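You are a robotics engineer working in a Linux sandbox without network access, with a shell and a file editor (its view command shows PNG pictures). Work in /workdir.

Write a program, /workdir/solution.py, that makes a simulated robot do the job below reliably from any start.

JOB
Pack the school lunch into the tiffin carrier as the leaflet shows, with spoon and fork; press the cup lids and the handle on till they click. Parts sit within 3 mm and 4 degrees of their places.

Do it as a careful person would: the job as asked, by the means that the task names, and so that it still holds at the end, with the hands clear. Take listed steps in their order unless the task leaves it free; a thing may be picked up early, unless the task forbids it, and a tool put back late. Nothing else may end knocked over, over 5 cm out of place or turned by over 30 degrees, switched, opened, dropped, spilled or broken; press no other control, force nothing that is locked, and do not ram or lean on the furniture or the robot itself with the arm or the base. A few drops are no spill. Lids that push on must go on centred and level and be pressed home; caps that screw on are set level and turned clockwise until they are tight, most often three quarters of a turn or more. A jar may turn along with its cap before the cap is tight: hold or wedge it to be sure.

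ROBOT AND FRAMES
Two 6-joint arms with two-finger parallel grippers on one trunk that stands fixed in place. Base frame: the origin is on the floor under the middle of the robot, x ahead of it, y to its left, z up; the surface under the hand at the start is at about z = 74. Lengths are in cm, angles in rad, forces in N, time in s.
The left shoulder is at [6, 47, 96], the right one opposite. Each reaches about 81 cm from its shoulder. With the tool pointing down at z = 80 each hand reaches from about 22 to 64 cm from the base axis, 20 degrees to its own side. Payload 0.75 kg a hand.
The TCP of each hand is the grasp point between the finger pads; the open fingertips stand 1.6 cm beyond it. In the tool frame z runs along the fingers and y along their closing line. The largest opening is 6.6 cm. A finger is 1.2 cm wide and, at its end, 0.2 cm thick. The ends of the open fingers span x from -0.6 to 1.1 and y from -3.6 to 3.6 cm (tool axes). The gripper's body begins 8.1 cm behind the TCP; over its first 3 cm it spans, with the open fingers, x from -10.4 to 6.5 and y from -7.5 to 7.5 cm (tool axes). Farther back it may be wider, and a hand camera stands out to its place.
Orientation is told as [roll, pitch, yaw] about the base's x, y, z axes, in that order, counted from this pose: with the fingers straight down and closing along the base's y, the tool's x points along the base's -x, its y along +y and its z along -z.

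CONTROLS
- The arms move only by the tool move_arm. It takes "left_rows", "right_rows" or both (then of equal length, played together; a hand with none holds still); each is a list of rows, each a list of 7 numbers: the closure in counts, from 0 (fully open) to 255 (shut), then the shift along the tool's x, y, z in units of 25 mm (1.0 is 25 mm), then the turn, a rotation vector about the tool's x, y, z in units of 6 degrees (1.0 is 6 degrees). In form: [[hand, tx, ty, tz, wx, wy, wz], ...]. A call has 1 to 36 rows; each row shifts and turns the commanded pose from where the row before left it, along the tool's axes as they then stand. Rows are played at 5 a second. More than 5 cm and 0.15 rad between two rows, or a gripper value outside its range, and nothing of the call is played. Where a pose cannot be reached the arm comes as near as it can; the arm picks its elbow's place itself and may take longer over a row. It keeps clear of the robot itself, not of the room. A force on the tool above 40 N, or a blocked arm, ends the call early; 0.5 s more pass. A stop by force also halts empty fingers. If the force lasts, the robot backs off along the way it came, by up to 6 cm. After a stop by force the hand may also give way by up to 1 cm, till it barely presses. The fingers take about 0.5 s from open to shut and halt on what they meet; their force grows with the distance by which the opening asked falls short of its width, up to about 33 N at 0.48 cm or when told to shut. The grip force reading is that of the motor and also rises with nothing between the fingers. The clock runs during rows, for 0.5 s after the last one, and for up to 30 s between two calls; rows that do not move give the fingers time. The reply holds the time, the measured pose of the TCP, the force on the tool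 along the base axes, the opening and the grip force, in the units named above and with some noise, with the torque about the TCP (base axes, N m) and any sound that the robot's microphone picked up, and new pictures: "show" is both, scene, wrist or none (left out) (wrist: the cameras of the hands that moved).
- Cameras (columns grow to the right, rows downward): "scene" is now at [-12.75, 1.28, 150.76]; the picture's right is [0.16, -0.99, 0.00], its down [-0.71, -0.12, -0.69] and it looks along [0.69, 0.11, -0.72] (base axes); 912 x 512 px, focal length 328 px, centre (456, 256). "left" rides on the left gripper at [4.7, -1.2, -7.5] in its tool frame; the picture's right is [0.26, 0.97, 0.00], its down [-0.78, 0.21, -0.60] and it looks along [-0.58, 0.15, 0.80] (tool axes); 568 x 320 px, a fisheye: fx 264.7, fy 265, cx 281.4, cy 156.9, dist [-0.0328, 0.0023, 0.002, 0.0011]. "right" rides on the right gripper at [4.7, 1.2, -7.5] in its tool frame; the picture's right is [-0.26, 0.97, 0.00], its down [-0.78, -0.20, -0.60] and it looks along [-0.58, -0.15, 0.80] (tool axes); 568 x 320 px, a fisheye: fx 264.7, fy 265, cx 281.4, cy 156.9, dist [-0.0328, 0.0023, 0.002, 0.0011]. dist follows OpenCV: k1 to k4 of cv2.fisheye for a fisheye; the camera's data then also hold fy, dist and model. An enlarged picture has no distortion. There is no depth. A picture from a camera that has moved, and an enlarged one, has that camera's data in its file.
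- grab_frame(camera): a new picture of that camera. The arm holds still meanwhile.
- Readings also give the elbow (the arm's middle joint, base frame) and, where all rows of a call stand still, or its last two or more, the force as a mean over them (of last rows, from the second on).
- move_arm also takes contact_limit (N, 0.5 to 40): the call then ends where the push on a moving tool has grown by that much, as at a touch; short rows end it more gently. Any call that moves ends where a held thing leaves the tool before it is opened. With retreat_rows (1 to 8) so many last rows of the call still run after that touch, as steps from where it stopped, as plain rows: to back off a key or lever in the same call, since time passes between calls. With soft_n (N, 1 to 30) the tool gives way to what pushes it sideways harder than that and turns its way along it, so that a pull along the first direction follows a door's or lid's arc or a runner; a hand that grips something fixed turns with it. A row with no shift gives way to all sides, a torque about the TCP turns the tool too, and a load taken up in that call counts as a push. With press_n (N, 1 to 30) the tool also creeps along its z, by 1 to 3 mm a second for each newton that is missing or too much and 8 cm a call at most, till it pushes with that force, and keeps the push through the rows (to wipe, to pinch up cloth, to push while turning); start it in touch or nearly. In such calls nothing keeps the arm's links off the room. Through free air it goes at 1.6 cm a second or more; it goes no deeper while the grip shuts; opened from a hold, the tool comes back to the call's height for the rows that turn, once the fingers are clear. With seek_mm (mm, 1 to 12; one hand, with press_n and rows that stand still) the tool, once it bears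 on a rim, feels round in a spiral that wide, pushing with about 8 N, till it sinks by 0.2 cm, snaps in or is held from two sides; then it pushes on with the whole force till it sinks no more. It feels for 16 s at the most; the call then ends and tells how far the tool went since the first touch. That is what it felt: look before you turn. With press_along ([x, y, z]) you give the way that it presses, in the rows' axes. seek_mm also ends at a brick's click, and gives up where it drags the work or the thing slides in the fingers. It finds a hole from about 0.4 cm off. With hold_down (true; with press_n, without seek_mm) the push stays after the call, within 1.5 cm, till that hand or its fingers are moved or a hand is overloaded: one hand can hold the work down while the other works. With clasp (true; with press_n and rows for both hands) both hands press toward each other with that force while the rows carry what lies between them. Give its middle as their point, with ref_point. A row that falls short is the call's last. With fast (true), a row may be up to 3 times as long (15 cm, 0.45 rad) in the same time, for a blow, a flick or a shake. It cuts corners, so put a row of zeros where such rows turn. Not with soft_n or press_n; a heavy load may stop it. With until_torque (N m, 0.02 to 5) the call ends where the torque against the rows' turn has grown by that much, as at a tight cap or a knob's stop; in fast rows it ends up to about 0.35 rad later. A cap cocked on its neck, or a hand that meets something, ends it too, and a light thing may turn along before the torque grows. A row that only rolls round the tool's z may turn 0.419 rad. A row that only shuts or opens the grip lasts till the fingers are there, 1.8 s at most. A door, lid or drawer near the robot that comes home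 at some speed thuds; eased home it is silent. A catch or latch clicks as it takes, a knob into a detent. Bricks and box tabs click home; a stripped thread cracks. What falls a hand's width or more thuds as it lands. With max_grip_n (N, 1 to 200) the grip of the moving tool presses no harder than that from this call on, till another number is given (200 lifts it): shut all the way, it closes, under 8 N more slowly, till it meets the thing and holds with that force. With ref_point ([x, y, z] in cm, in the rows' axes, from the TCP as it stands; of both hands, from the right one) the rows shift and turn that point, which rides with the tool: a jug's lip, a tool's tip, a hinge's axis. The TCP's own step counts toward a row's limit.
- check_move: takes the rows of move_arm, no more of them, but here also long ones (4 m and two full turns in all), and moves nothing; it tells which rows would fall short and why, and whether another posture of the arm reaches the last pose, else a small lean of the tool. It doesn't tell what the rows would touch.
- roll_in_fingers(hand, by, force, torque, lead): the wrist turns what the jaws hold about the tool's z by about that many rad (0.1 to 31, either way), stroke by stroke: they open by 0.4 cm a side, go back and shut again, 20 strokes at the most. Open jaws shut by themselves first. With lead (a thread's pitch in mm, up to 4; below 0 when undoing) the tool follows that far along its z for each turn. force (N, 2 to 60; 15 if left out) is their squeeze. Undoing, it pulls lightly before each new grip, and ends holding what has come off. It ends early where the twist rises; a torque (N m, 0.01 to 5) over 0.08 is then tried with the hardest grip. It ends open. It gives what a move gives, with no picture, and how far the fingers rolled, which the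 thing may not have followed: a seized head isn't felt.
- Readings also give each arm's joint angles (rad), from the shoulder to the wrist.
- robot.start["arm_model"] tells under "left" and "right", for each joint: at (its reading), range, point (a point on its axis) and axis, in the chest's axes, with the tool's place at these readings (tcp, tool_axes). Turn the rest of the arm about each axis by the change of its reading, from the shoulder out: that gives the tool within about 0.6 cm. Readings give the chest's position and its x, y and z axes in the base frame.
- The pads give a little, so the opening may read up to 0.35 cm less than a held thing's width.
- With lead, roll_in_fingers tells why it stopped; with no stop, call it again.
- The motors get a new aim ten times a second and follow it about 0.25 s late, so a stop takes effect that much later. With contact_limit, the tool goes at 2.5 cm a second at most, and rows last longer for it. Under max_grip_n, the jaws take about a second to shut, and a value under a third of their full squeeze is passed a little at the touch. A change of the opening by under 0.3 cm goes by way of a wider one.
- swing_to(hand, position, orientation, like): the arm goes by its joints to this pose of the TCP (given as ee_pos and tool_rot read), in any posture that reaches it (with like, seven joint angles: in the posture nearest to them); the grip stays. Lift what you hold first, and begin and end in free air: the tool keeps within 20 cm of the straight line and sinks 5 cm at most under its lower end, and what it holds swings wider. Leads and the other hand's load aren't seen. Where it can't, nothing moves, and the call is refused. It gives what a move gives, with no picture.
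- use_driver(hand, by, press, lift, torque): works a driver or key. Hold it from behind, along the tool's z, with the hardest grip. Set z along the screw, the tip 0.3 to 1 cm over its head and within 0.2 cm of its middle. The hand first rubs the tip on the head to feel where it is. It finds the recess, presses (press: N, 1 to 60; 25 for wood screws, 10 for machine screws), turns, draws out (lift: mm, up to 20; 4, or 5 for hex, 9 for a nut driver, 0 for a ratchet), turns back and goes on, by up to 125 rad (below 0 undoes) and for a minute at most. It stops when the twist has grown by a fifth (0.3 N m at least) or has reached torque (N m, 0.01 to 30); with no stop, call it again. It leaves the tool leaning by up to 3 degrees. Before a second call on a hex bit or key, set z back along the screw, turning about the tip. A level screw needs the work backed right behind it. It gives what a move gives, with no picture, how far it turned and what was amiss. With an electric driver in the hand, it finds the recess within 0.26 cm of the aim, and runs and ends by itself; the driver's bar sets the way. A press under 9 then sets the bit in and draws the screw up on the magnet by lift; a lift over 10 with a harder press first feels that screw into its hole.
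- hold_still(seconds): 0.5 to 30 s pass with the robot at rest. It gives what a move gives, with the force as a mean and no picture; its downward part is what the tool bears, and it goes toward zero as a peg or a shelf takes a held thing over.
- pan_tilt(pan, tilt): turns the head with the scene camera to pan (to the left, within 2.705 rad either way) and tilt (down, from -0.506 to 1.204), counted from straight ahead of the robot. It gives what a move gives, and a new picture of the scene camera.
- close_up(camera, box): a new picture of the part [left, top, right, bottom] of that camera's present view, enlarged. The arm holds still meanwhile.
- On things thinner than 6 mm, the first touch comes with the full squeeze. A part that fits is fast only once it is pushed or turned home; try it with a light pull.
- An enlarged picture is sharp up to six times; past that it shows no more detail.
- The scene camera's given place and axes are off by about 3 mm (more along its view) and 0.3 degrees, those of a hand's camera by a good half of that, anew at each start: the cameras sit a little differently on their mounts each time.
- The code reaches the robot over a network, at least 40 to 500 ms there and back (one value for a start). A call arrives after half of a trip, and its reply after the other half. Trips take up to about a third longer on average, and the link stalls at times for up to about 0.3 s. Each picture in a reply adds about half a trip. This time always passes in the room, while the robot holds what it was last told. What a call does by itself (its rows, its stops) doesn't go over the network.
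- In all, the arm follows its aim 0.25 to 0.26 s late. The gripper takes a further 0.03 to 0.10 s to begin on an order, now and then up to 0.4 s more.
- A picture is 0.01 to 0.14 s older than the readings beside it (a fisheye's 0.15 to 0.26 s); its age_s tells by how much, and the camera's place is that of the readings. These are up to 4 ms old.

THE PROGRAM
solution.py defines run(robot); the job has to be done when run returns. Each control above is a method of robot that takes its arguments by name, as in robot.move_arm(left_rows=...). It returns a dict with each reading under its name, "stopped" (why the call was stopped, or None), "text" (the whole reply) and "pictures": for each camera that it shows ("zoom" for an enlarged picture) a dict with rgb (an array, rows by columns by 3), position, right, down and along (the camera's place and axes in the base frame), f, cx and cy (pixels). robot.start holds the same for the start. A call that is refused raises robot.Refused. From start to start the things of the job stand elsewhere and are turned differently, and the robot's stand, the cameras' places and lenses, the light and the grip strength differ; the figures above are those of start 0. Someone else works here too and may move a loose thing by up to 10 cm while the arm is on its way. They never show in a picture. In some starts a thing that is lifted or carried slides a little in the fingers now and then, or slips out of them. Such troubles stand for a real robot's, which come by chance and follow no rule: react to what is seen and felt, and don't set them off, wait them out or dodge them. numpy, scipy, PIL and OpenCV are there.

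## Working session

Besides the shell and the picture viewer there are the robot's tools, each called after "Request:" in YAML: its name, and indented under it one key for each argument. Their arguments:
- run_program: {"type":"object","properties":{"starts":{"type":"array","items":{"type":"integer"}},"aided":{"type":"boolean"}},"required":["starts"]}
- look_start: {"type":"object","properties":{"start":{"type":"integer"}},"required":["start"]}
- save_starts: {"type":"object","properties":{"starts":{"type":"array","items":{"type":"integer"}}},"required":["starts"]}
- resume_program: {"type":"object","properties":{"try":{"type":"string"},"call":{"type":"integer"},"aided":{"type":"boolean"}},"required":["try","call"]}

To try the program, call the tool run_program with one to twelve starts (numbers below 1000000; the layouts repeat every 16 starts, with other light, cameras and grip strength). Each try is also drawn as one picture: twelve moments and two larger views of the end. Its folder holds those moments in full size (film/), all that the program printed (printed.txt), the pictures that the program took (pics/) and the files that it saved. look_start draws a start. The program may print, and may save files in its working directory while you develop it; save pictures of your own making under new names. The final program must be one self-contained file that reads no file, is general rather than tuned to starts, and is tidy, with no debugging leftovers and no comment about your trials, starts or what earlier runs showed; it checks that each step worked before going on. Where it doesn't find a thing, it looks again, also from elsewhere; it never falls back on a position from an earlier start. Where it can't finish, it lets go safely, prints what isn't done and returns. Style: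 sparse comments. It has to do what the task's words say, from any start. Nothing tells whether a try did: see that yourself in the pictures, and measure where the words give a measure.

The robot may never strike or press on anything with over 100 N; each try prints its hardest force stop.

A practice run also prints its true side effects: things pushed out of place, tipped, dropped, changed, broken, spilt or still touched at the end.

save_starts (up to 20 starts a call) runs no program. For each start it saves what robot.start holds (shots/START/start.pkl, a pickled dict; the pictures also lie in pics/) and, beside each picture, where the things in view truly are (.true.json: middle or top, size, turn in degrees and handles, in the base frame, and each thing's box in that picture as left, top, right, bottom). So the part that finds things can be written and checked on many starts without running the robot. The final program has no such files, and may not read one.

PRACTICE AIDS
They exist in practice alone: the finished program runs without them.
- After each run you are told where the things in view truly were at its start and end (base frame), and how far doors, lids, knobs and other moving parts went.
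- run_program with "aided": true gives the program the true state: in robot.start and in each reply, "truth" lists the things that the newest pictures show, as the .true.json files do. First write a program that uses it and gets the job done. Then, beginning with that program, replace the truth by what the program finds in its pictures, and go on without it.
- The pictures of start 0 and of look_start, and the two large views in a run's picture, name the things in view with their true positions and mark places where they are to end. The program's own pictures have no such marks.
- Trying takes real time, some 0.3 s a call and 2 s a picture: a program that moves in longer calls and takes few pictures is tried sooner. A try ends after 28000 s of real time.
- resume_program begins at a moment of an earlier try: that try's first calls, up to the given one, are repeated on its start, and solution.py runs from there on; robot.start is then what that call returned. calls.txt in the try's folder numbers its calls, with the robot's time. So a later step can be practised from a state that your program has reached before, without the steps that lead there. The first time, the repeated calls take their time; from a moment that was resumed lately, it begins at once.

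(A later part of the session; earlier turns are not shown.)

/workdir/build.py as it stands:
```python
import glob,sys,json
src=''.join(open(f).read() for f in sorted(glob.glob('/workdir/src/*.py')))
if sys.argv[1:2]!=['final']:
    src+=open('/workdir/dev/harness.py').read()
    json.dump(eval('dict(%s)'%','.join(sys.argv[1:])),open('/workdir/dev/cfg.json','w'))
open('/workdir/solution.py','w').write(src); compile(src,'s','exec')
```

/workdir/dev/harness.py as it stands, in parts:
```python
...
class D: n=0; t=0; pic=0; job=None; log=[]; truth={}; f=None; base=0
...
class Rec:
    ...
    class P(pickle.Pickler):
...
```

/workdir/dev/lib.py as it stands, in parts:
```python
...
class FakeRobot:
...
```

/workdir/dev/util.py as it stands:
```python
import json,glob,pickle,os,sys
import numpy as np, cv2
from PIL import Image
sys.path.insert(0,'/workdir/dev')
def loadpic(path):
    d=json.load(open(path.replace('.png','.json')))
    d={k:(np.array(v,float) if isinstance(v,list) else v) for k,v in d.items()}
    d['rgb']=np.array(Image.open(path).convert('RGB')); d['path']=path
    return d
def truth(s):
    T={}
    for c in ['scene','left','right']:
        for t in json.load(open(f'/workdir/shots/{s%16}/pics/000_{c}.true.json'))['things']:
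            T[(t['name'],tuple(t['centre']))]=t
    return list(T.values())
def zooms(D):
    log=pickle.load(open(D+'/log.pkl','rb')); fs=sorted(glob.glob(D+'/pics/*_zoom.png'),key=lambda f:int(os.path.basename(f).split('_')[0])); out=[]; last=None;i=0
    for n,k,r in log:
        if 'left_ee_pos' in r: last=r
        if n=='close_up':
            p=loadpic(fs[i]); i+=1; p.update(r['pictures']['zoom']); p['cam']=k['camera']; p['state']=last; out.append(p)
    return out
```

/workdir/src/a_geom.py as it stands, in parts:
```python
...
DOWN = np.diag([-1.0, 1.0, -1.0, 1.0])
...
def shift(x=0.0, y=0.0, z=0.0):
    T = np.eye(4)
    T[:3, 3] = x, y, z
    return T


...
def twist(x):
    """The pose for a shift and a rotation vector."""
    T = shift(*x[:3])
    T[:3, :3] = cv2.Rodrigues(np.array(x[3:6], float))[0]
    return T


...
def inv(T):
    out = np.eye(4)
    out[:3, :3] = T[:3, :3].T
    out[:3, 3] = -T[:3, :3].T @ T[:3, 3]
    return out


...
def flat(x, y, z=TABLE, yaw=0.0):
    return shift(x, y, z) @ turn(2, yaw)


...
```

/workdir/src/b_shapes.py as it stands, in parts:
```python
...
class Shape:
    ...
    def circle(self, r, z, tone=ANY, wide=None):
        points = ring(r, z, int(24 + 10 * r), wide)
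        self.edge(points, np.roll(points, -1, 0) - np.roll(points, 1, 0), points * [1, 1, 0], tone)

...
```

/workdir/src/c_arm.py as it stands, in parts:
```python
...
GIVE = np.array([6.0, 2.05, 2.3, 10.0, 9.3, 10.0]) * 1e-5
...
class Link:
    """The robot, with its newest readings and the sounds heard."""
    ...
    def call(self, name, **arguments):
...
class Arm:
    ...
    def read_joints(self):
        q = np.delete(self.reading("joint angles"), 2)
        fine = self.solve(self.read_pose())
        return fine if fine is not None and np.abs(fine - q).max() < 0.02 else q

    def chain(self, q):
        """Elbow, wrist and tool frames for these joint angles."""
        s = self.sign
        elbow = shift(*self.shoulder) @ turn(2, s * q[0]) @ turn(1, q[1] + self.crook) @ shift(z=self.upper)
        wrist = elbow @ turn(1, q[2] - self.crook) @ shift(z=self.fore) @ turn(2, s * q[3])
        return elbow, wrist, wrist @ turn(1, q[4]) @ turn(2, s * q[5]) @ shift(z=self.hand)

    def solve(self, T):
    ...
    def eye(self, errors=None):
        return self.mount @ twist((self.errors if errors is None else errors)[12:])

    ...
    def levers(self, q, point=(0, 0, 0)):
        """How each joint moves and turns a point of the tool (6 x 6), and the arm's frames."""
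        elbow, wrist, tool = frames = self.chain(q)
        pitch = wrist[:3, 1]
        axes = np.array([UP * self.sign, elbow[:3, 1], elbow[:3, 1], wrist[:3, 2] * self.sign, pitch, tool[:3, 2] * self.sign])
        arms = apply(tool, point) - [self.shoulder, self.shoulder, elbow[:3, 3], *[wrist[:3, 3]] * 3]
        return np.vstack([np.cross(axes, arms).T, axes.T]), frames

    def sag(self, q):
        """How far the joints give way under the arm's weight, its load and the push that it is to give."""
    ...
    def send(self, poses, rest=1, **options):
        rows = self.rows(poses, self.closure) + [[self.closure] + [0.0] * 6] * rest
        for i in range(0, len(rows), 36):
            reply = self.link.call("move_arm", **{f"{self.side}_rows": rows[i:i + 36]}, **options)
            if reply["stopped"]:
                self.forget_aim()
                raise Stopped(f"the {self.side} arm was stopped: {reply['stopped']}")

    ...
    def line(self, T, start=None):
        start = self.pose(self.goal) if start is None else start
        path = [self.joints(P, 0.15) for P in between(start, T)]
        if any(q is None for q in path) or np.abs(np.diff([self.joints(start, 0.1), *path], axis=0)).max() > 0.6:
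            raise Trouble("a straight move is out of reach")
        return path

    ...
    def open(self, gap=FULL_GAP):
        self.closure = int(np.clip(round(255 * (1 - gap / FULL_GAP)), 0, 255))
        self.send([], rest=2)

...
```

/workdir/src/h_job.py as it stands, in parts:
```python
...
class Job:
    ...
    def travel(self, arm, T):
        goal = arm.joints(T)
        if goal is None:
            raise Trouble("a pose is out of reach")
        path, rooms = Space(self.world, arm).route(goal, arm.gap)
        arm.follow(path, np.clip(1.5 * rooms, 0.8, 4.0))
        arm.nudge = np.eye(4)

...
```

View /workdir/pics/a.png

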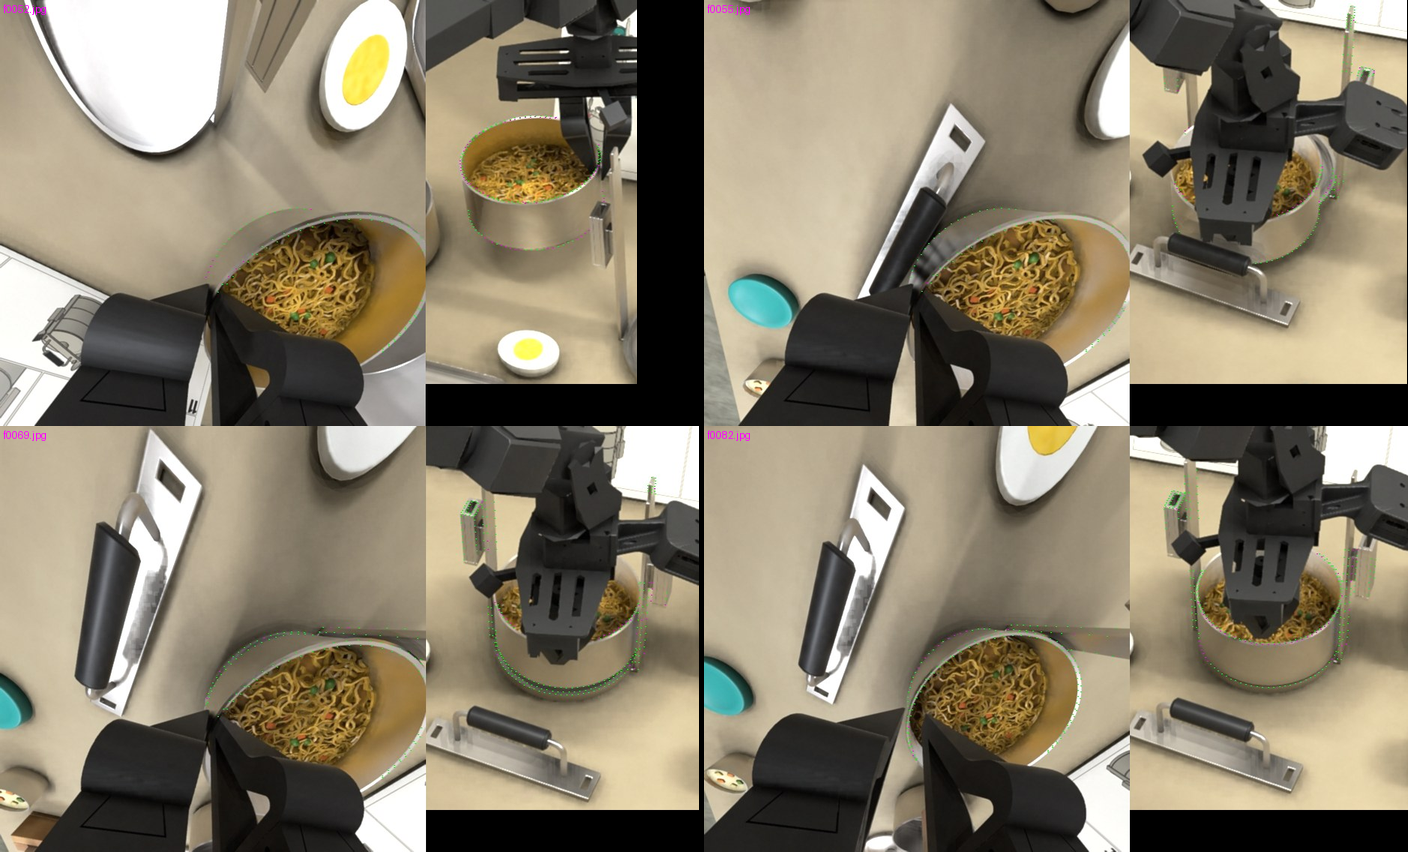

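```bash
cd /workdir/dev; cat > jl.py <<'E'
from lib import *
def joints_log(D,side='left',start=None):
    s=int(D.split('start')[1]); link=Link(FakeRobot(pickle.load(open(f'/workdir/shots/{s%16}/start.pkl','rb')))); A=Arm(link,side); aim=start; out=[]
    for n,name,k,r in pickle.load(open(D+'/log.pkl','rb')):
        tr=[]
        if name=='swing_to' and k['hand']==side:
            aim=shift(*k['position']); aim[:3,:3]=Rotation.from_euler('xyz',k['orientation']).as_matrix(); aim=aim@DOWN; tr=[A.solve(aim)]
        elif name=='move_arm' and side+'_rows' in k and aim is not None:
            for row in k[side+'_rows']:
                aim=aim@twist(np.r_[np.array(row[1:4])*2.5,np.radians(6)*np.array(row[4:])]); tr.append(A.solve(aim))
        else: continue
        link.now=r; out.append((n,np.array(tr),A.read_joints(),r))
    return A,out
if __name__=='__main__':
    A,O=joints_log(sys.argv[1]); pc=pq=None
    np.set_printoptions(formatter={'float':lambda x:'%5.1f'%x})
    for n,tr,q,r in O:
        c=tr[-1]
        if pc is not None and int(sys.argv[2])<=n<=int(sys.argv[3]): print(n,len(tr),'dcmd',np.clip((c-pc)*1e3,-99,99),'dq',np.clip((q-pq)*1e3,-99,99),'lag',(c+A.sag(q)-q)*1e3)
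        pc,pq=c,q
E
python3 jl.py ../runs/010_start3 34 82
```

```text
34 19 dcmd [-99.0  99.0 -99.0  99.0 -99.0  99.0] dq [-99.0  99.0 -99.0  99.0 -99.0  99.0] lag [ -3.0  19.0  -7.8   0.1   5.4   7.2]
35 2 dcmd [  0.0   0.0   0.0   0.0   0.0   0.0] dq [ -0.7   5.0   4.6   1.4   3.3   0.1] lag [ -2.3  14.0 -12.5  -1.3   1.9   7.1]
38 2 dcmd [  7.6 -31.5  15.7  -8.5  -7.5   6.2] dq [  0.3   0.5   1.9  -5.1  -5.7   7.2] lag [  5.0 -18.1   1.3  -4.5   0.1   6.1]
40 2 dcmd [  0.0 -11.7  -0.0  13.5  -6.1 -14.4] dq [  1.7 -17.9   7.4   9.2 -12.8   1.1] lag [  3.4 -11.8  -6.1  -0.3   7.0  -9.4]
41 6 dcmd [  7.6  72.7  15.3 -15.5 -59.0  15.7] dq [  7.7  44.2  10.2 -12.9 -55.3   4.5] lag [  3.3  16.8  -1.0  -2.7   3.4   1.7]
42 2 dcmd [  0.0   9.4   0.0 -15.2  -0.0   6.3] dq [ -0.1  15.1  -4.7  -9.9   7.5  -0.0] lag [  3.4  11.1   3.6  -8.0  -4.3   8.1]
43 2 dcmd [ -0.0 -22.6  -0.0  -4.8  -2.0   6.1] dq [  1.0  -2.6   5.4 -15.1  -1.9  14.3] lag [  2.4  -8.9  -1.8   2.5  -4.5  -0.2]
44 2 dcmd [ -0.0  -3.5   0.0   6.4  -5.5 -11.1] dq [ -0.5  -1.4   1.3   7.5  -9.6  -2.9] lag [  2.9 -10.9  -3.1   1.3  -0.3  -8.3]
45 2 dcmd [  0.0  -2.7   0.0   1.3   4.8  -4.3] dq [  0.1   0.3  -1.3  -0.0   1.0   0.2] lag [  2.7 -13.9  -1.8   2.7   3.6 -12.8]
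46 2 dcmd [ -0.0  -2.3  -0.0  -0.0   3.1  -3.9] dq [  0.1   0.5  -2.1   4.8   9.7 -12.1] lag [  2.7 -16.7   0.3  -2.2  -3.1  -4.6]
47 2 dcmd [  0.0  -0.0   0.0  -5.1  -6.3  14.1] dq [  0.2  -0.5   0.1  -1.4 -10.2   0.3] lag [  2.5 -16.2   0.2  -5.9   1.0   9.2]
48 2 dcmd [  0.0   0.0  -0.0  -3.1   6.1   8.0] dq [  0.3  -0.8  -1.7  -6.3  12.5   8.4] lag [  2.2 -15.4   1.9  -2.7  -5.4   8.8]
49 4 dcmd [  0.0   0.0   0.0   0.0   0.0   0.0] dq [  0.8  -0.9   0.9   1.0  -6.4   6.4] lag [  1.4 -14.5   1.0  -3.6   1.1   2.4]
50 7 dcmd [-15.7 -73.4 -87.6  22.1  99.0 -20.6] dq [-10.2 -59.0 -76.3  20.6  99.0 -15.2] lag [ -4.2 -29.0 -10.0  -2.4   2.8  -3.0]
53 35 dcmd [ 99.0 -99.0  99.0 -11.3 -99.0 -99.0] dq [ 99.0 -99.0  99.0  -9.5 -99.0 -99.0] lag [  4.1   4.8  -3.3  -4.8  -6.2   6.5]
56 2 dcmd [-12.5   4.4  -9.2  15.6   8.0  -8.6] dq [ -2.2   4.4  -4.6   9.8   2.5  -0.4] lag [ -6.2   4.8  -8.0   1.0  -0.8  -1.7]
57 2 dcmd [  0.0 -24.8  -0.0  -7.6   0.0   0.0] dq [ -1.1  -0.4  -5.7  -3.9   8.9  -0.4] lag [ -5.1 -19.6  -2.2  -2.6  -9.7  -1.2]
58 2 dcmd [  0.0  -0.1   0.0   6.9  -3.1  -0.0] dq [ -0.3   0.7  -3.7   6.2 -12.4  -0.1] lag [ -4.8 -20.2   1.5  -2.0  -0.2  -1.1]
59 2 dcmd [  0.0  -0.0  -0.0  -4.4  13.6  -0.0] dq [ -0.6  -0.5   0.2  -3.4  12.3  -0.5] lag [ -4.2 -19.8   1.3  -3.0   0.9  -0.6]
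60 8 dcmd [-60.6  99.0 -99.0   2.6  87.6 -62.5] dq [-61.0  99.0 -99.0  -0.3  95.2 -54.9] lag [ -3.7   2.4  -4.0  -0.2  -6.8  -8.3]
61 2 dcmd [  0.0  -0.0   0.0   5.9  -6.2  -7.1] dq [ -0.6   0.5  -1.1   3.9  -8.1  -8.7] lag [ -3.2   1.9  -2.8   1.8  -4.8  -6.6]
62 2 dcmd [ -0.0  -0.0  -0.0   1.5   6.6  -0.0] dq [  0.4   0.6  -0.7   3.3   0.3   0.6] lag [ -3.6   1.3  -2.1   0.0   1.4  -7.2]
63 2 dcmd [ -0.0  -0.0   0.0  -5.6   2.2   0.0] dq [  0.4  -0.4   0.6  -1.5   4.6   1.2] lag [ -4.0   1.6  -2.7  -4.1  -1.0  -8.4]
64 2 dcmd [  0.0   0.0  -0.0  -2.1  -5.4   0.0] dq [ -0.8  -0.3   0.8  -4.5   2.8  -2.3] lag [ -3.1   1.9  -3.5  -1.6  -9.2  -6.1]
65 2 dcmd [ -0.0   0.0   0.0   7.2  -6.9  -0.0] dq [ -0.1   0.3  -0.7   3.1 -10.8   0.2] lag [ -3.1   1.6  -2.8   2.5  -5.2  -6.3]
66 2 dcmd [ -0.0  -0.0  -0.0   1.3   8.3  -0.0] dq [ -0.2   0.9  -1.2   4.7   3.6  -1.8] lag [ -2.9   0.7  -1.5  -0.8  -0.5  -4.5]
67 2 dcmd [  0.0  -0.0   0.0  -5.2   2.7  -0.0] dq [  0.0   0.2   0.0   0.0  -0.2  -0.0] lag [ -2.9   0.5  -1.6  -6.0   2.4  -4.5]
70 2 dcmd [ -2.3   1.2  21.4   9.6 -14.2  -6.1] dq [ -1.7  -0.6  15.9   3.9 -14.9  -2.6] lag [ -3.5   2.3   3.8  -0.3   3.2  -8.0]
71 2 dcmd [  0.0   0.0   0.0  -5.6  -8.1  -2.9] dq [ -0.1   0.2   1.1  -1.2  -2.6  -6.5] lag [ -3.4   2.1   2.7  -4.7  -2.3  -4.5]
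72 2 dcmd [ -0.0   0.0   0.0  -1.4  -7.5  10.9] dq [ -0.5   0.3   0.9  -6.4  -6.3   7.1] lag [ -2.8   1.8   1.8   0.3  -3.5  -0.6]
73 2 dcmd [ -0.0 -22.1  -0.0   8.0  -0.0 -10.4] dq [ -0.1  -0.8   2.7  10.7  -3.8  -4.4] lag [ -2.7 -19.6  -0.9  -2.5   0.3  -6.6]
74 2 dcmd [  0.0  -3.9   0.0  -5.1  -0.0   0.0] dq [  0.0  -0.5   0.0  -0.8   1.2  -3.5] lag [ -2.7 -23.1  -1.0  -6.8  -0.9  -3.1]
75 2 dcmd [  0.0  -4.5  -0.0  -3.4   0.0   9.7] dq [ -0.9  -2.5  -1.8  -7.5   3.0  -1.4] lag [ -1.8 -25.0   0.8  -2.6  -4.0   7.9]
76 2 dcmd [ -0.0  -0.0   0.0   8.5  -1.5  -0.0] dq [  0.2  -0.2  -0.2   2.3  -3.7  -0.1] lag [ -2.0 -24.8   1.0   3.6  -1.7   8.1]
77 2 dcmd [ -0.0   0.0  -0.0   3.0   5.9   0.0] dq [  0.0  -1.0   1.6  10.7   7.4  -0.2] lag [ -2.0 -23.8  -0.6  -4.2  -3.3   8.3]
78 4 dcmd [  6.2  43.3 -25.1  -4.8  -4.3   5.0] dq [ -0.4  12.2 -14.4   0.5  -5.4   9.4] lag [  4.6   7.4 -11.3  -9.5  -2.1   3.9]
79 2 dcmd [  0.0   0.0   0.0   0.0   0.0   0.0] dq [  0.9   0.0  -7.7  -9.6   1.2   1.8] lag [  3.8   7.4  -3.6   0.2  -3.3   2.1]
80 6 dcmd [ -3.5 -74.0 -14.9  -1.3  77.0   0.3] dq [ -0.3 -49.0 -13.2   0.8  73.2  -0.1] lag [  0.6 -17.8  -4.9  -1.9   0.4   2.5]
```

```bash
cd /workdir; cat runs/009_start2/out.txt; echo; ls runs/008_start2; head -c 1800 runs/008_start2/out.txt; cd dev; python3 jl.py ../runs/009_start2 36 66
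```

```text
1e-3mm [0.07 0.03 0.08 0.   0.44 0.  ][ 0.08  0.05  0.11  0.    0.27 -0.  ]
.1mm [0.11 0.04 0.1  0.   0.44 0.  ][ 0.05  0.01  0.17  0.    0.27 -0.  ]
.3mm [0.14 0.1  0.31 0.   0.73 0.  ][ 0.1  -0.01  0.4  -0.    0.18  0.  ]
1mm [0.31 0.1  0.55 0.   1.14 0.  ][-0.07  0.    0.69  0.   -0.73  0.  ]
3mm [0.35 0.13 0.55 0.2  1.57 0.3 ][ 0.05 -0.    2.65  0.09 -0.82  0.  ]
10x.1mm [0.24 0.11 0.31 0.41 1.1  0.3 ][-0.05 -0.02  0.65  0.18 -0.64 -0.  ]
1mm rest0 [0.28 0.08 0.52 0.   1.29 0.  ][ 0.16  0.03  1.09 -0.    0.36 -0.  ]
1mm rest4 [0.23 0.1  0.37 0.   1.48 0.  ][ 0.04  0.04  0.84 -0.   -0.27  0.  ]
calls.txt
film
film.png
log.pkl
out.txt
pics
printed.txt
solution.py
[-0.11  0.03  0.32] 1 [ 0.13 -0.07 -0.12] [-0. -5. -2.] 2 [0.01 0.   0.07] [ 0. -5.  1. -0. -1.  2.]
[ 0.12 -0.22 -0.09] 4 [-0.16 -0.06  0.02] [ 1. -1.  0.] 2 [-0.02 -0.   -0.05] [ 4. -5.  5. -2. -4.  5.]
[ 0.08 -0.05 -0.01] 1 [0.05 0.07 0.06] [6. 2. 0.] 7 [ 0.01 -0.01 -0.01] [ 1. -2. -2. -0.  2. -1.]
[-0.16  0.17  0.13] 8 [-0.14 -0.08 -0.07] [ 1.  6. -5.] 8 [-0.02  0.02  0.07] [-2. -7.  8.  4. -7. -5.]
[ 0.1  -0.01  0.  ] 8 [-0.   -0.17 -0.14] [-2. -4.  1.] 7 [ 0.02 -0.01 -0.01] [-1. -5. -2.  3. -2. -2.]
[-0.04  0.07 -0.2 ] 1 [-0.    0.01  0.02] [-2. -6. -3.] 0 [-0.    0.01  0.02] [-2. -3. -0.  2.  0.  0.]
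[ 0.01  0.04 -0.11] 8 [ 0.    0.01 -0.1 ] [ 0. -4. -8.] 0 [ 0.    0.01 -0.1 ] [ 1. -3.  2. -0. -2.  3.]
[ 0.03  0.36 -0.1 ] 1 [-0.08 -0.18  0.07] [-0.  3. -0.] 5 [ 0.01  0.03 -0.04] [ 1. -4.  2. -1. -2. -3.]
[-0.07  0.1   0.24] 8 [-0.09 -0.08  0.04] [-5.  2.  1.] 8 [0.02 0.16 0.  ] [ 0. -5.  3.  6. -2. -4.]
[-0.02  0.04  0.03] 0 [-0.01  0.03  0.02] [ 5. -2.  3.] 0 [-0.01  0.03  0.02] [ 0. -5.  3.  6. -2. -4.]
[ 0.03  0.21 -0.05] 7 [ 0.05  0.02 -0.11] [ 0. -1.  2.] 8 [-0.01 -0.05 -0.08] [ 0. -2.  1.  1. -4. -1.]
[-0.07 -0.01  0.15] 4 [-0.1  -0.13 -0.15] [ 2.  4. -6.] 7 [0.01 0.01 0.02] [-2. -4.  4. -0. -7. -3.]
[ 0.21 -0.11  0.02] 5 [-0.1   0.07 -0.03] [-1.  3.  5.] 8 [ 0.04 -0.04  0.14] [  1.  -2.   4.   1. -10.   1.]
[-0.13  0.1   0.09] 1 [-0.01 -0.03 -0.02] [ 2. -1.  2.] 0 [-0.01 -0.03 -0.02] [-3. -3.  3.  4. -3. -3.]
[ 0.06 -0.2  -0.02] 8 [-0.04  0.04 -0.14] [ 4.  2. -1.] 4 [ 0.01 -0.   -0.01] [ 2. -3.  6. -2. -5.  0.]
[-0.12 -0.17  0.17] 2 [0.12 0.13 0.06] [4. 4. 8.] 3 [-0.    0.02  0.09] [-1. -4.  1.  1. -5. -1.]
[ 0.06  0.09 -0.32] 5 [-0.16 -0.1   0.  ] [-5. -3. -2.] 4 [-0.01 -0.01 -0.05] [ 0. -3.  1.  5. -2. -3.]
[ 0.11  0.21 -0.04] 1 [-0.07 -0.13  0.04] [-0. Traceback (most recent call last):
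  File "/workdir/dev/jl.py", line 15, in <module>
    A,O=joints_log(sys.argv[1]); pc=pq=None
        ~~~~~~~~~~^^^^^^^^^^^^^
  File "/workdir/dev/jl.py", line 4, in joints_log
    for n,name,k,r in pickle.load(open(D+'/log.pkl','rb')):
        ^^^^^^^^^^
ValueError: not enough values to unpack (expected 4, got 3)
```

```bash
cd /workdir/dev; cat > t24.py <<'E'
from jl import *
A,O=joints_log(sys.argv[1]); pc=pq=None
np.set_printoptions(formatter={'float':lambda x:'%5.1f'%x})
X=[];Y=[]
for n,tr,q,r in O:
    c=tr[-1]; J=A.levers(q)[0]; tau=-J.T@np.r_[r['left_force'],np.array(r['left_ft_torque'])*100]
    lag=(c+A.sag(q)-q)*1e3; X.append(tau*GIVE*1e3); Y.append(lag)
    if pc is not None and 40<=n<=48 or 60<=n<=77: print(n,'dq',np.clip((q-pq)*1e3,-99,99),'lag',lag,'tau',X[-1])
    pc,pq=c,q
X=np.array(X);Y=np.array(Y); m=np.array([o[0]<50 for o in O])
for j in range(6): p=np.polyfit(X[m,j],Y[m,j],1); print(j,p,np.std(Y[m,j]-np.polyval(p,X[m,j])),np.std(Y[m,j]))
E
python3 t24.py ../runs/010_start3
```

```text
40 dq [  1.7 -17.9   7.4   9.2 -12.8   1.1] lag [  3.4 -11.8  -6.1  -0.3   7.0  -9.4] tau [  1.9   0.8   8.4   0.2  31.8  -1.4]
41 dq [  7.7  44.2  10.2 -12.9 -55.3   4.5] lag [  3.3  16.8  -1.0  -2.7   3.4   1.7] tau [  0.2   3.5   2.2  -0.3   0.3   0.6]
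42 dq [ -0.1  15.1  -4.7  -9.9   7.5  -0.0] lag [  3.4  11.1   3.6  -8.0  -4.3   8.1] tau [ -2.3  -0.6  -3.8  -1.2 -13.6   0.7]
43 dq [  1.0  -2.6   5.4 -15.1  -1.9  14.3] lag [  2.4  -8.9  -1.8   2.5  -4.5  -0.2] tau [  2.6  -3.8  -4.5   1.4  -9.1   0.6]
44 dq [ -0.5  -1.4   1.3   7.5  -9.6  -2.9] lag [  2.9 -10.9  -3.1   1.3  -0.3  -8.3] tau [ -0.0  -1.1   2.2   0.0  11.1  -0.8]
45 dq [  0.1   0.3  -1.3  -0.0   1.0   0.2] lag [  2.7 -13.9  -1.8   2.7   3.6 -12.8] tau [  3.0   1.0   6.9   1.6  25.2  -0.8]
46 dq [  0.1   0.5  -2.1   4.8   9.7 -12.1] lag [  2.7 -16.7   0.3  -2.2  -3.1  -4.6] tau [  1.5  -3.5  -0.0   0.9   8.1  -0.9]
47 dq [  0.2  -0.5   0.1  -1.4 -10.2   0.3] lag [  2.5 -16.2   0.2  -5.9   1.0   9.2] tau [  1.7  -1.2   3.2   0.3  15.2  -0.1]
48 dq [  0.3  -0.8  -1.7  -6.3  12.5   8.4] lag [  2.2 -15.4   1.9  -2.7  -5.4   8.8] tau [ -2.2  -4.5  -4.0  -0.0  -5.5   0.9]
60 dq [-61.0  99.0 -99.0  -0.3  95.2 -54.9] lag [ -3.7   2.4  -4.0  -0.2  -6.8  -8.3] tau [ -2.6  -4.2  -8.6  -3.5 -18.0  -1.5]
61 dq [ -0.6   0.5  -1.1   3.9  -8.1  -8.7] lag [ -3.2   1.9  -2.8   1.8  -4.8  -6.6] tau [ -0.6  -2.2  -3.0  -1.4  -6.3  -0.7]
62 dq [  0.4   0.6  -0.7   3.3   0.3   0.6] lag [ -3.6   1.3  -2.1   0.0   1.4  -7.2] tau [ -3.0  -1.8  -1.3  -2.6  -1.7  -0.8]
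63 dq [  0.4  -0.4   0.6  -1.5   4.6   1.2] lag [ -4.0   1.6  -2.7  -4.1  -1.0  -8.4] tau [  1.4  -3.2  -3.6  -1.1  -5.4  -1.0]
64 dq [ -0.8  -0.3   0.8  -4.5   2.8  -2.3] lag [ -3.1   1.9  -3.5  -1.6  -9.2  -6.1] tau [ -1.9  -2.9  -7.8  -3.5 -17.6  -1.7]
65 dq [ -0.1   0.3  -0.7   3.1 -10.8   0.2] lag [ -3.1   1.6  -2.8   2.5  -5.2  -6.3] tau [  0.9  -3.7  -5.8  -0.3 -11.4  -0.9]
66 dq [ -0.2   0.9  -1.2   4.7   3.6  -1.8] lag [ -2.9   0.7  -1.5  -0.8  -0.5  -4.5] tau [ -2.0  -2.7  -3.2  -2.5  -5.0  -0.6]
67 dq [  0.0   0.2   0.0   0.0  -0.2  -0.0] lag [ -2.9   0.5  -1.6  -6.0   2.4  -4.5] tau [ -2.8  -1.8  -0.6  -3.4   0.2  -1.2]
70 dq [ -1.7  -0.6  15.9   3.9 -14.9  -2.6] lag [ -3.5   2.3   3.8  -0.3   3.2  -8.0] tau [ -2.0   1.5   4.1  -1.5   8.1   0.2]
71 dq [ -0.1   0.2   1.1  -1.2  -2.6  -6.5] lag [ -3.4   2.1   2.7  -4.7  -2.3  -4.5] tau [ -1.9  -0.0   1.6  -2.9   3.6  -1.1]
72 dq [ -0.5   0.3   0.9  -6.4  -6.3   7.1] lag [ -2.8   1.8   1.8   0.3  -3.5  -0.6] tau [ -1.7  -1.5  -1.7  -1.5  -3.4   0.9]
73 dq [ -0.1  -0.8   2.7  10.7  -3.8  -4.4] lag [ -2.7 -19.6  -0.9  -2.5   0.3  -6.6] tau [  0.6  -3.6   3.6  -0.7  15.1  -0.6]
74 dq [  0.0  -0.5   0.0  -0.8   1.2  -3.5] lag [ -2.7 -23.1  -1.0  -6.8  -0.9  -3.1] tau [ -1.8  -4.1   1.9  -3.9  12.1  -1.5]
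75 dq [ -0.9  -2.5  -1.8  -7.5   3.0  -1.4] lag [ -1.8 -25.0   0.8  -2.6  -4.0   7.9] tau [ -0.1  -4.1   3.3  -1.6  15.2  -0.0]
76 dq [  0.2  -0.2  -0.2   2.3  -3.7  -0.1] lag [ -2.0 -24.8   1.0   3.6  -1.7   8.1] tau [  2.1  -4.0   3.9   1.8  16.3   1.4]
77 dq [  0.0  -1.0   1.6  10.7   7.4  -0.2] lag [ -2.0 -23.8  -0.6  -4.2  -3.3   8.3] tau [ -1.9  -6.2  -1.1  -0.4   6.8   1.0]
0 [  1.3   1.4] 3.482628974198848 5.1743050407838025
1 [  1.0  -4.5] 12.19377097060774 12.381632107900256
2 [  0.5   0.9] 6.246239038423915 6.69605111873878
3 [  0.8  -1.8] 2.4115851417760847 2.9426584832290974
4 [  0.1  -0.8] 3.331039674007725 3.65686089107885
5 [  6.1  -0.7] 4.0983790299018406 7.173782407617026
```

```bash
cd /workdir; cat > dev/s1.py <<'E'
L=job.left; T=flat(50,36,92,-.6)@DOWN; job.travel(L,T); q0=L.goal.copy(); rng=np.random.default_rng(1); rec=[]
def cmd(c,mode):
    A=L.chain(c)[2]; t0=D.t
    if mode=='swing':
        L.aim=A; rpy=Rotation.from_matrix((A@DOWN)[:3,:3]).as_euler('xyz')
        job.link.call('swing_to',hand='left',position=A[:3,3].tolist(),orientation=rpy.tolist(),like=np.insert(c,2,0).tolist())
    else: L.send([A])
    rec.append((mode,c.copy(),L.read_joints(),D.t-t0,L.sag(L.read_joints())))
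for mode in ('swing','rows'):
    c=q0.copy(); way=np.ones(6)
    for i in range(90):
        way=np.where(rng.random(6)<.25,-way,way); way=np.where(abs(c-q0)>.04,-np.sign(c-q0),way)
        c=c+way*rng.choice([0,0,1,2,4,8,14],6)*np.array([1,2,1.5,1,1,1])*1e-3*(i%10!=9)
        cmd(c,mode)
pickle.dump(rec,open('rec.pkl','wb'))
E
python3 build.py "resume='/workdir/runs/010_start3/ck_0.pkl'" force_resume=1 "script='/workdir/dev/s1.py'"
```

```text
(no output)
```

Request:
resume_program:
  try: "010_start3"
  call: 33

```text
start 3: the program ran to its end; ended at 88 s after 1 calls; force stops 0; side effects: none; picture: runs/011_start3/film.png
truly, at the start (base frame, cm): tiffin carrier frame middle [52.9, 22.5, 83.8], turned -90.0 degrees; noodle tin middle [59.5, 38.7, 76.8], turned 89.0 degrees; plain tin middle [56.0, 53.4, 76.8], turned 98.0 degrees; divided tin middle [59.1, 5.7, 76.8], turned 106.0 degrees; tiffin carrier lid middle [59.4, -11.0, 75.4], turned 88.0 degrees; boiled egg half middle [30.5, 30.1, 75.0], turned -145.0 degrees; boiled egg half middle [47.3, 34.8, 75.0], turned -93.0 degrees; sweet rice fritter middle [28.8, 44.6, 75.4], turned 18.0 degrees; sweet rice fritter middle [32.6, 38.1, 75.9], turned 105.0 degrees; sweet rice fritter middle [37.8, 48.5, 75.8], turned -54.0 degrees; sweet rice fritter middle [32.5, 60.0, 75.4], turned -30.0 degrees; stew cup middle [32.7, 2.2, 75.5], turned -165.0 degrees; sauce cup middle [44.4, 5.8, 75.5], turned 37.0 degrees; tiffin spoon middle [34.7, -8.1, 81.1], turned -89.0 degrees; tiffin fork middle [41.1, -8.0, 81.1], turned -89.0 degrees; carrier handle middle [40.6, 23.1, 76.4], turned 85.0 degrees
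truly, at the end (base frame, cm): tiffin carrier frame middle [52.9, 22.5, 83.8], turned -90.0 degrees; noodle tin middle [59.5, 38.7, 76.8], turned 89.0 degrees; plain tin middle [56.0, 53.4, 76.8], turned 98.0 degrees; divided tin middle [59.1, 5.7, 76.8], turned 106.0 degrees; tiffin carrier lid middle [59.4, -11.0, 75.4], turned 88.0 degrees; boiled egg half middle [30.5, 30.1, 75.0], turned -145.0 degrees; boiled egg half middle [47.3, 34.8, 75.0], turned -93.0 degrees; sweet rice fritter middle [28.8, 44.6, 75.4], turned 18.0 degrees; sweet rice fritter middle [32.6, 38.1, 75.9], turned 105.0 degrees; sweet rice fritter middle [37.8, 48.5, 75.8], turned -54.0 degrees; sweet rice fritter middle [32.5, 60.0, 75.4], turned -30.0 degrees; stew cup middle [32.7, 2.2, 75.5], turned -165.0 degrees; sauce cup middle [44.4, 5.8, 75.5], turned 37.0 degrees; tiffin spoon middle [34.7, -8.1, 81.1], turned -89.0 degrees; tiffin fork middle [41.1, -8.0, 81.1], turned -89.0 degrees; carrier handle middle [40.6, 23.1, 76.4], turned 85.0 degrees
ution.py", line 1659, in run
    if CFG.get('script'): exec(open(CFG['script']).read(),globals(),{'job':job})
                          ~~~~^^^^^^^^^^^^^^^^^^^^^^^^^^^^^^^^^^^^^^^^^^^^^^^^^^
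  File "<string>", line 14, in <module>
  File "<string>", line 3, in cmd
NameError: name 'L' is not defined
```

```bash
cd /workdir; sed -i "s/globals(),{'job':job})/{**globals(),'job':job})/" dev/harness.py; python3 build.py "resume='/workdir/runs/010_start3/ck_0.pkl'" force_resume=1 "script='/workdir/dev/s1.py'"
```

```text
(no output)
```

Request:
resume_program:
  try: "010_start3"
  call: 33

```text
start 3: the program ran to its end; ended at 259 s after 181 calls; force stops 0; side effects: none; picture: runs/012_start3/film.png
truly, at the start (base frame, cm): tiffin carrier frame middle [52.9, 22.5, 83.8], turned -90.0 degrees; noodle tin middle [59.5, 38.7, 76.8], turned 89.0 degrees; plain tin middle [56.0, 53.4, 76.8], turned 98.0 degrees; divided tin middle [59.1, 5.7, 76.8], turned 106.0 degrees; tiffin carrier lid middle [59.4, -11.0, 75.4], turned 88.0 degrees; boiled egg half middle [30.5, 30.1, 75.0], turned -145.0 degrees; boiled egg half middle [47.3, 34.8, 75.0], turned -93.0 degrees; sweet rice fritter middle [28.8, 44.6, 75.4], turned 18.0 degrees; sweet rice fritter middle [32.6, 38.1, 75.9], turned 105.0 degrees; sweet rice fritter middle [37.8, 48.5, 75.8], turned -54.0 degrees; sweet rice fritter middle [32.5, 60.0, 75.4], turned -30.0 degrees; stew cup middle [32.7, 2.2, 75.5], turned -165.0 degrees; sauce cup middle [44.4, 5.8, 75.5], turned 37.0 degrees; tiffin spoon middle [34.7, -8.1, 81.1], turned -89.0 degrees; tiffin fork middle [41.1, -8.0, 81.1], turned -89.0 degrees; carrier handle middle [40.6, 23.1, 76.4], turned 85.0 degrees
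truly, at the end (base frame, cm): tiffin carrier frame middle [52.9, 22.5, 83.8], turned -90.0 degrees; noodle tin middle [59.5, 38.7, 76.8], turned 89.0 degrees; plain tin middle [56.0, 53.4, 76.8], turned 98.0 degrees; divided tin middle [59.1, 5.7, 76.8], turned 106.0 degrees; tiffin carrier lid middle [59.4, -11.0, 75.4], turned 88.0 degrees; boiled egg half middle [30.5, 30.1, 75.0], turned -145.0 degrees; boiled egg half middle [47.3, 34.8, 75.0], turned -93.0 degrees; sweet rice fritter middle [28.8, 44.6, 75.4], turned 18.0 degrees; sweet rice fritter middle [32.6, 38.1, 75.9], turned 105.0 degrees; sweet rice fritter middle [37.8, 48.5, 75.8], turned -54.0 degrees; sweet rice fritter middle [32.5, 60.0, 75.4], turned -30.0 degrees; stew cup middle [32.7, 2.2, 75.5], turned -165.0 degrees; sauce cup middle [44.4, 5.8, 75.5], turned 37.0 degrees; tiffin spoon middle [34.7, -8.1, 81.1], turned -89.0 degrees; tiffin fork middle [41.1, -8.0, 81.1], turned -89.0 degrees; carrier handle middle [40.6, 23.1, 76.4], turned 85.0 degrees
```

```bash
cd /workdir/dev; cat > t25.py <<'E'
import pickle,numpy as np,sys,cv2
rec=pickle.load(open(sys.argv[1],'rb')); im=np.full((2*330,6*300,3),255,np.uint8)
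for m,mode in enumerate(('swing','rows')):
    R=[r for r in rec if r[0]==mode]; c=np.array([r[1] for r in R]); q=np.array([r[2] for r in R]); s=np.array([r[4] for r in R]); print(mode,np.mean([r[3] for r in R]))
    lag=(c+s-q)*1e3; dq=np.diff(q,axis=0)*1e3; dc=np.diff(c,axis=0)*1e3
    for j in range(6):
        X=lambda x:int(j*300+150+x*7); Y=lambda y:int(m*330+165-y*7)
        cv2.line(im,(X(-20),Y(0)),(X(20),Y(0)),(200,200,200));cv2.line(im,(X(0),Y(-22)),(X(0),Y(22)),(200,200,200))
        for k in (-20,-10,10,20): cv2.line(im,(X(k),Y(-1)),(X(k),Y(1)),(0,0,0)); cv2.line(im,(X(-1),Y(k)),(X(1),Y(k)),(0,0,0))
        for a,b in zip(dq[:,j],lag[1:,j]): cv2.circle(im,(X(np.clip(a,-20,20)),Y(np.clip(b,-23,23))),2,(0,0,255),-1)
cv2.imwrite('/workdir/pics/a.png',im)
E
python3 t25.py ../runs/012_start3/rec.pkl; head -5 ../runs/012_start3/log.txt
```

```text
swing 0.8544444444444443
rows 1.0433333333333337
```

View /workdir/pics/a.png

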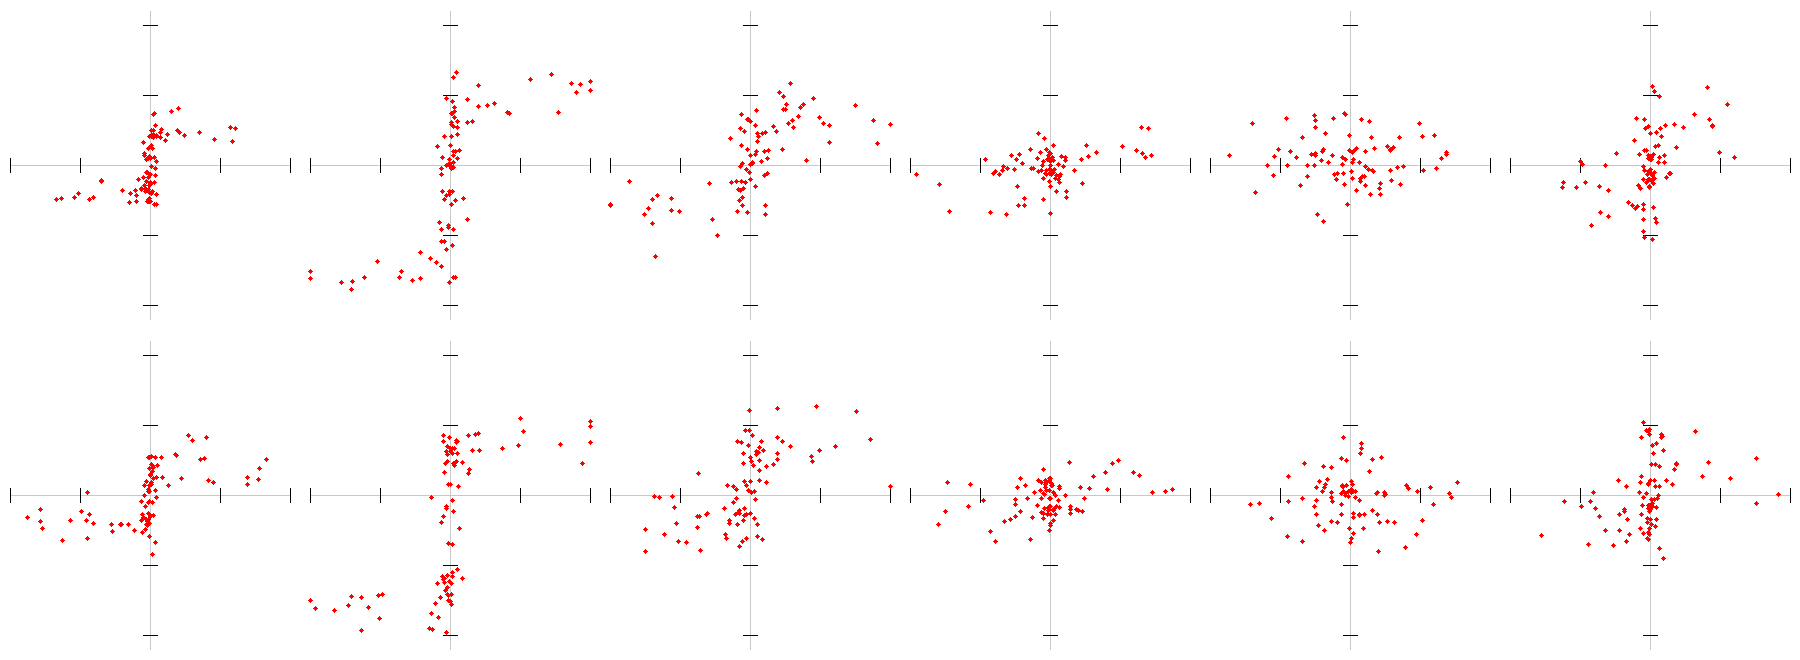

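```bash
cd /workdir/dev; cat > t26.py <<'E'
from lib import *
rec=pickle.load(open('../runs/012_start3/rec.pkl','rb')); link=Link(FakeRobot(pickle.load(open('/workdir/shots/3/start.pkl','rb')))); A=Arm(link,'left')
R=[r for r in rec if r[0]==sys.argv[1]]; c=np.array([r[1] for r in R]); q=np.array([r[2] for r in R]); s=np.array([r[4] for r in R])
J=A.levers(c.mean(0))[0].copy(); J[:3]/=100
band=np.array([4.3,13,6,1.3,1,3.5])*1e-3
def sim(tp,tr,w,lam,sub,gain=1,band=band,mode=0):
    W=np.r_[1,1,1,w,w,w]; Jw=J*W[:,None]; K=gain*Jw.T@np.linalg.inv(Jw@Jw.T+lam**2*np.eye(6))@Jw
    t=c[0].copy(); P=[];T=[]
    for i in range(1,len(c)):
        for k in range(1,sub+1):
            goal=c[i-1]+(c[i]-c[i-1])*k/sub
            for it in range(60):
                e=J@(goal-t)
                if np.linalg.norm(e[:3])<tp and np.linalg.norm(e[3:])<tr and (it or not mode): break
                t=t+K@(goal-t)
        T.append(t); u=t+s[i]+off; P.append(np.clip(q[i-1],u-band,u+band))
    return np.array(P)-q[1:],np.array(T)
off=np.array([0,2.3,0,0,0,0])*1e-3
if __name__=='__main__':
    print('exact',sim(1e-7,1e-6,1,1e-4,1)[0].std(0)*1e3)
    rng=np.random.default_rng(0); res=[]
    for n in range(5000):
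        p=(rng.choice([.0002,.0005,.001,.0015,.002,.003]),rng.choice([.003,.005,.008,.01,.012,.015,.02]),rng.choice([.05,.1,.15,.2,.25,.3,.4,.5,1]),rng.choice([.01,.02,.03,.05,.07,.1,.15,.2,.3]),rng.choice([1,2,4]),rng.choice([1,1,.5,.7]),band,rng.choice([0,1]))
        E=sim(*p)[0]*1e3; res.append((float(np.sqrt((E**2).mean())),[float(x) for x in p[:6]+p[7:]],E.std(0)))
    res.sort(key=lambda r:r[0])
    for r in res[:8]: print('%.2f'%r[0],r[1],r[2])
E
export OMP_NUM_THREADS=1 OPENBLAS_NUM_THREADS=1; python3 t26.py rows > /tmp/a.txt & python3 t26.py swing > /tmp/b.txt; wait; cat /tmp/a.txt /tmp/b.txt
```

```text
exact [1.43 1.6  2.25 1.91 3.09 2.63]
2.27 [0.0005, 0.003, 0.5, 0.02, 4.0, 0.7, 0.0] [1.45 1.67 2.26 1.79 2.98 2.57]
2.27 [0.0005, 0.003, 0.3, 0.01, 1.0, 0.5, 0.0] [1.44 1.72 2.3  1.79 2.95 2.54]
2.27 [0.0005, 0.003, 0.3, 0.01, 1.0, 0.5, 0.0] [1.44 1.72 2.3  1.79 2.95 2.54]
2.27 [0.003, 0.003, 0.1, 0.02, 1.0, 1.0, 0.0] [1.43 1.71 2.27 1.83 3.03 2.49]
2.27 [0.0005, 0.01, 0.05, 0.01, 1.0, 1.0, 0.0] [1.43 1.69 2.25 1.84 3.01 2.53]
2.27 [0.0005, 0.01, 0.05, 0.01, 1.0, 1.0, 0.0] [1.43 1.69 2.25 1.84 3.01 2.53]
2.27 [0.0002, 0.01, 0.05, 0.01, 1.0, 1.0, 0.0] [1.43 1.69 2.25 1.84 3.01 2.53]
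2.28 [0.0002, 0.005, 0.15, 0.05, 2.0, 0.7, 0.0] [1.44 1.7  2.29 1.8  2.98 2.54]
exact [0.96 1.3  2.04 1.99 2.99 2.84]
2.05 [0.001, 0.003, 0.1, 0.02, 4.0, 0.7, 0.0] [0.91 1.37 1.89 1.68 2.98 2.54]
2.05 [0.001, 0.02, 0.05, 0.01, 4.0, 0.7, 1.0] [0.98 1.37 1.91 1.72 2.93 2.56]
2.05 [0.001, 0.003, 1.0, 0.03, 4.0, 0.5, 0.0] [0.87 1.41 1.97 1.66 2.95 2.57]
2.06 [0.001, 0.02, 0.2, 0.01, 4.0, 0.7, 1.0] [0.98 1.34 1.91 1.74 2.9  2.6 ]
2.06 [0.001, 0.01, 0.3, 0.01, 4.0, 0.7, 1.0] [0.98 1.34 1.91 1.74 2.9  2.6 ]
2.06 [0.001, 0.005, 0.4, 0.01, 4.0, 0.7, 1.0] [0.98 1.34 1.91 1.74 2.9  2.6 ]
2.06 [0.001, 0.01, 1.0, 0.01, 4.0, 0.7, 1.0] [0.98 1.34 1.91 1.74 2.9  2.61]
2.06 [0.001, 0.005, 0.25, 0.02, 1.0, 0.7, 0.0] [0.88 1.34 1.9  1.72 3.   2.55]
```

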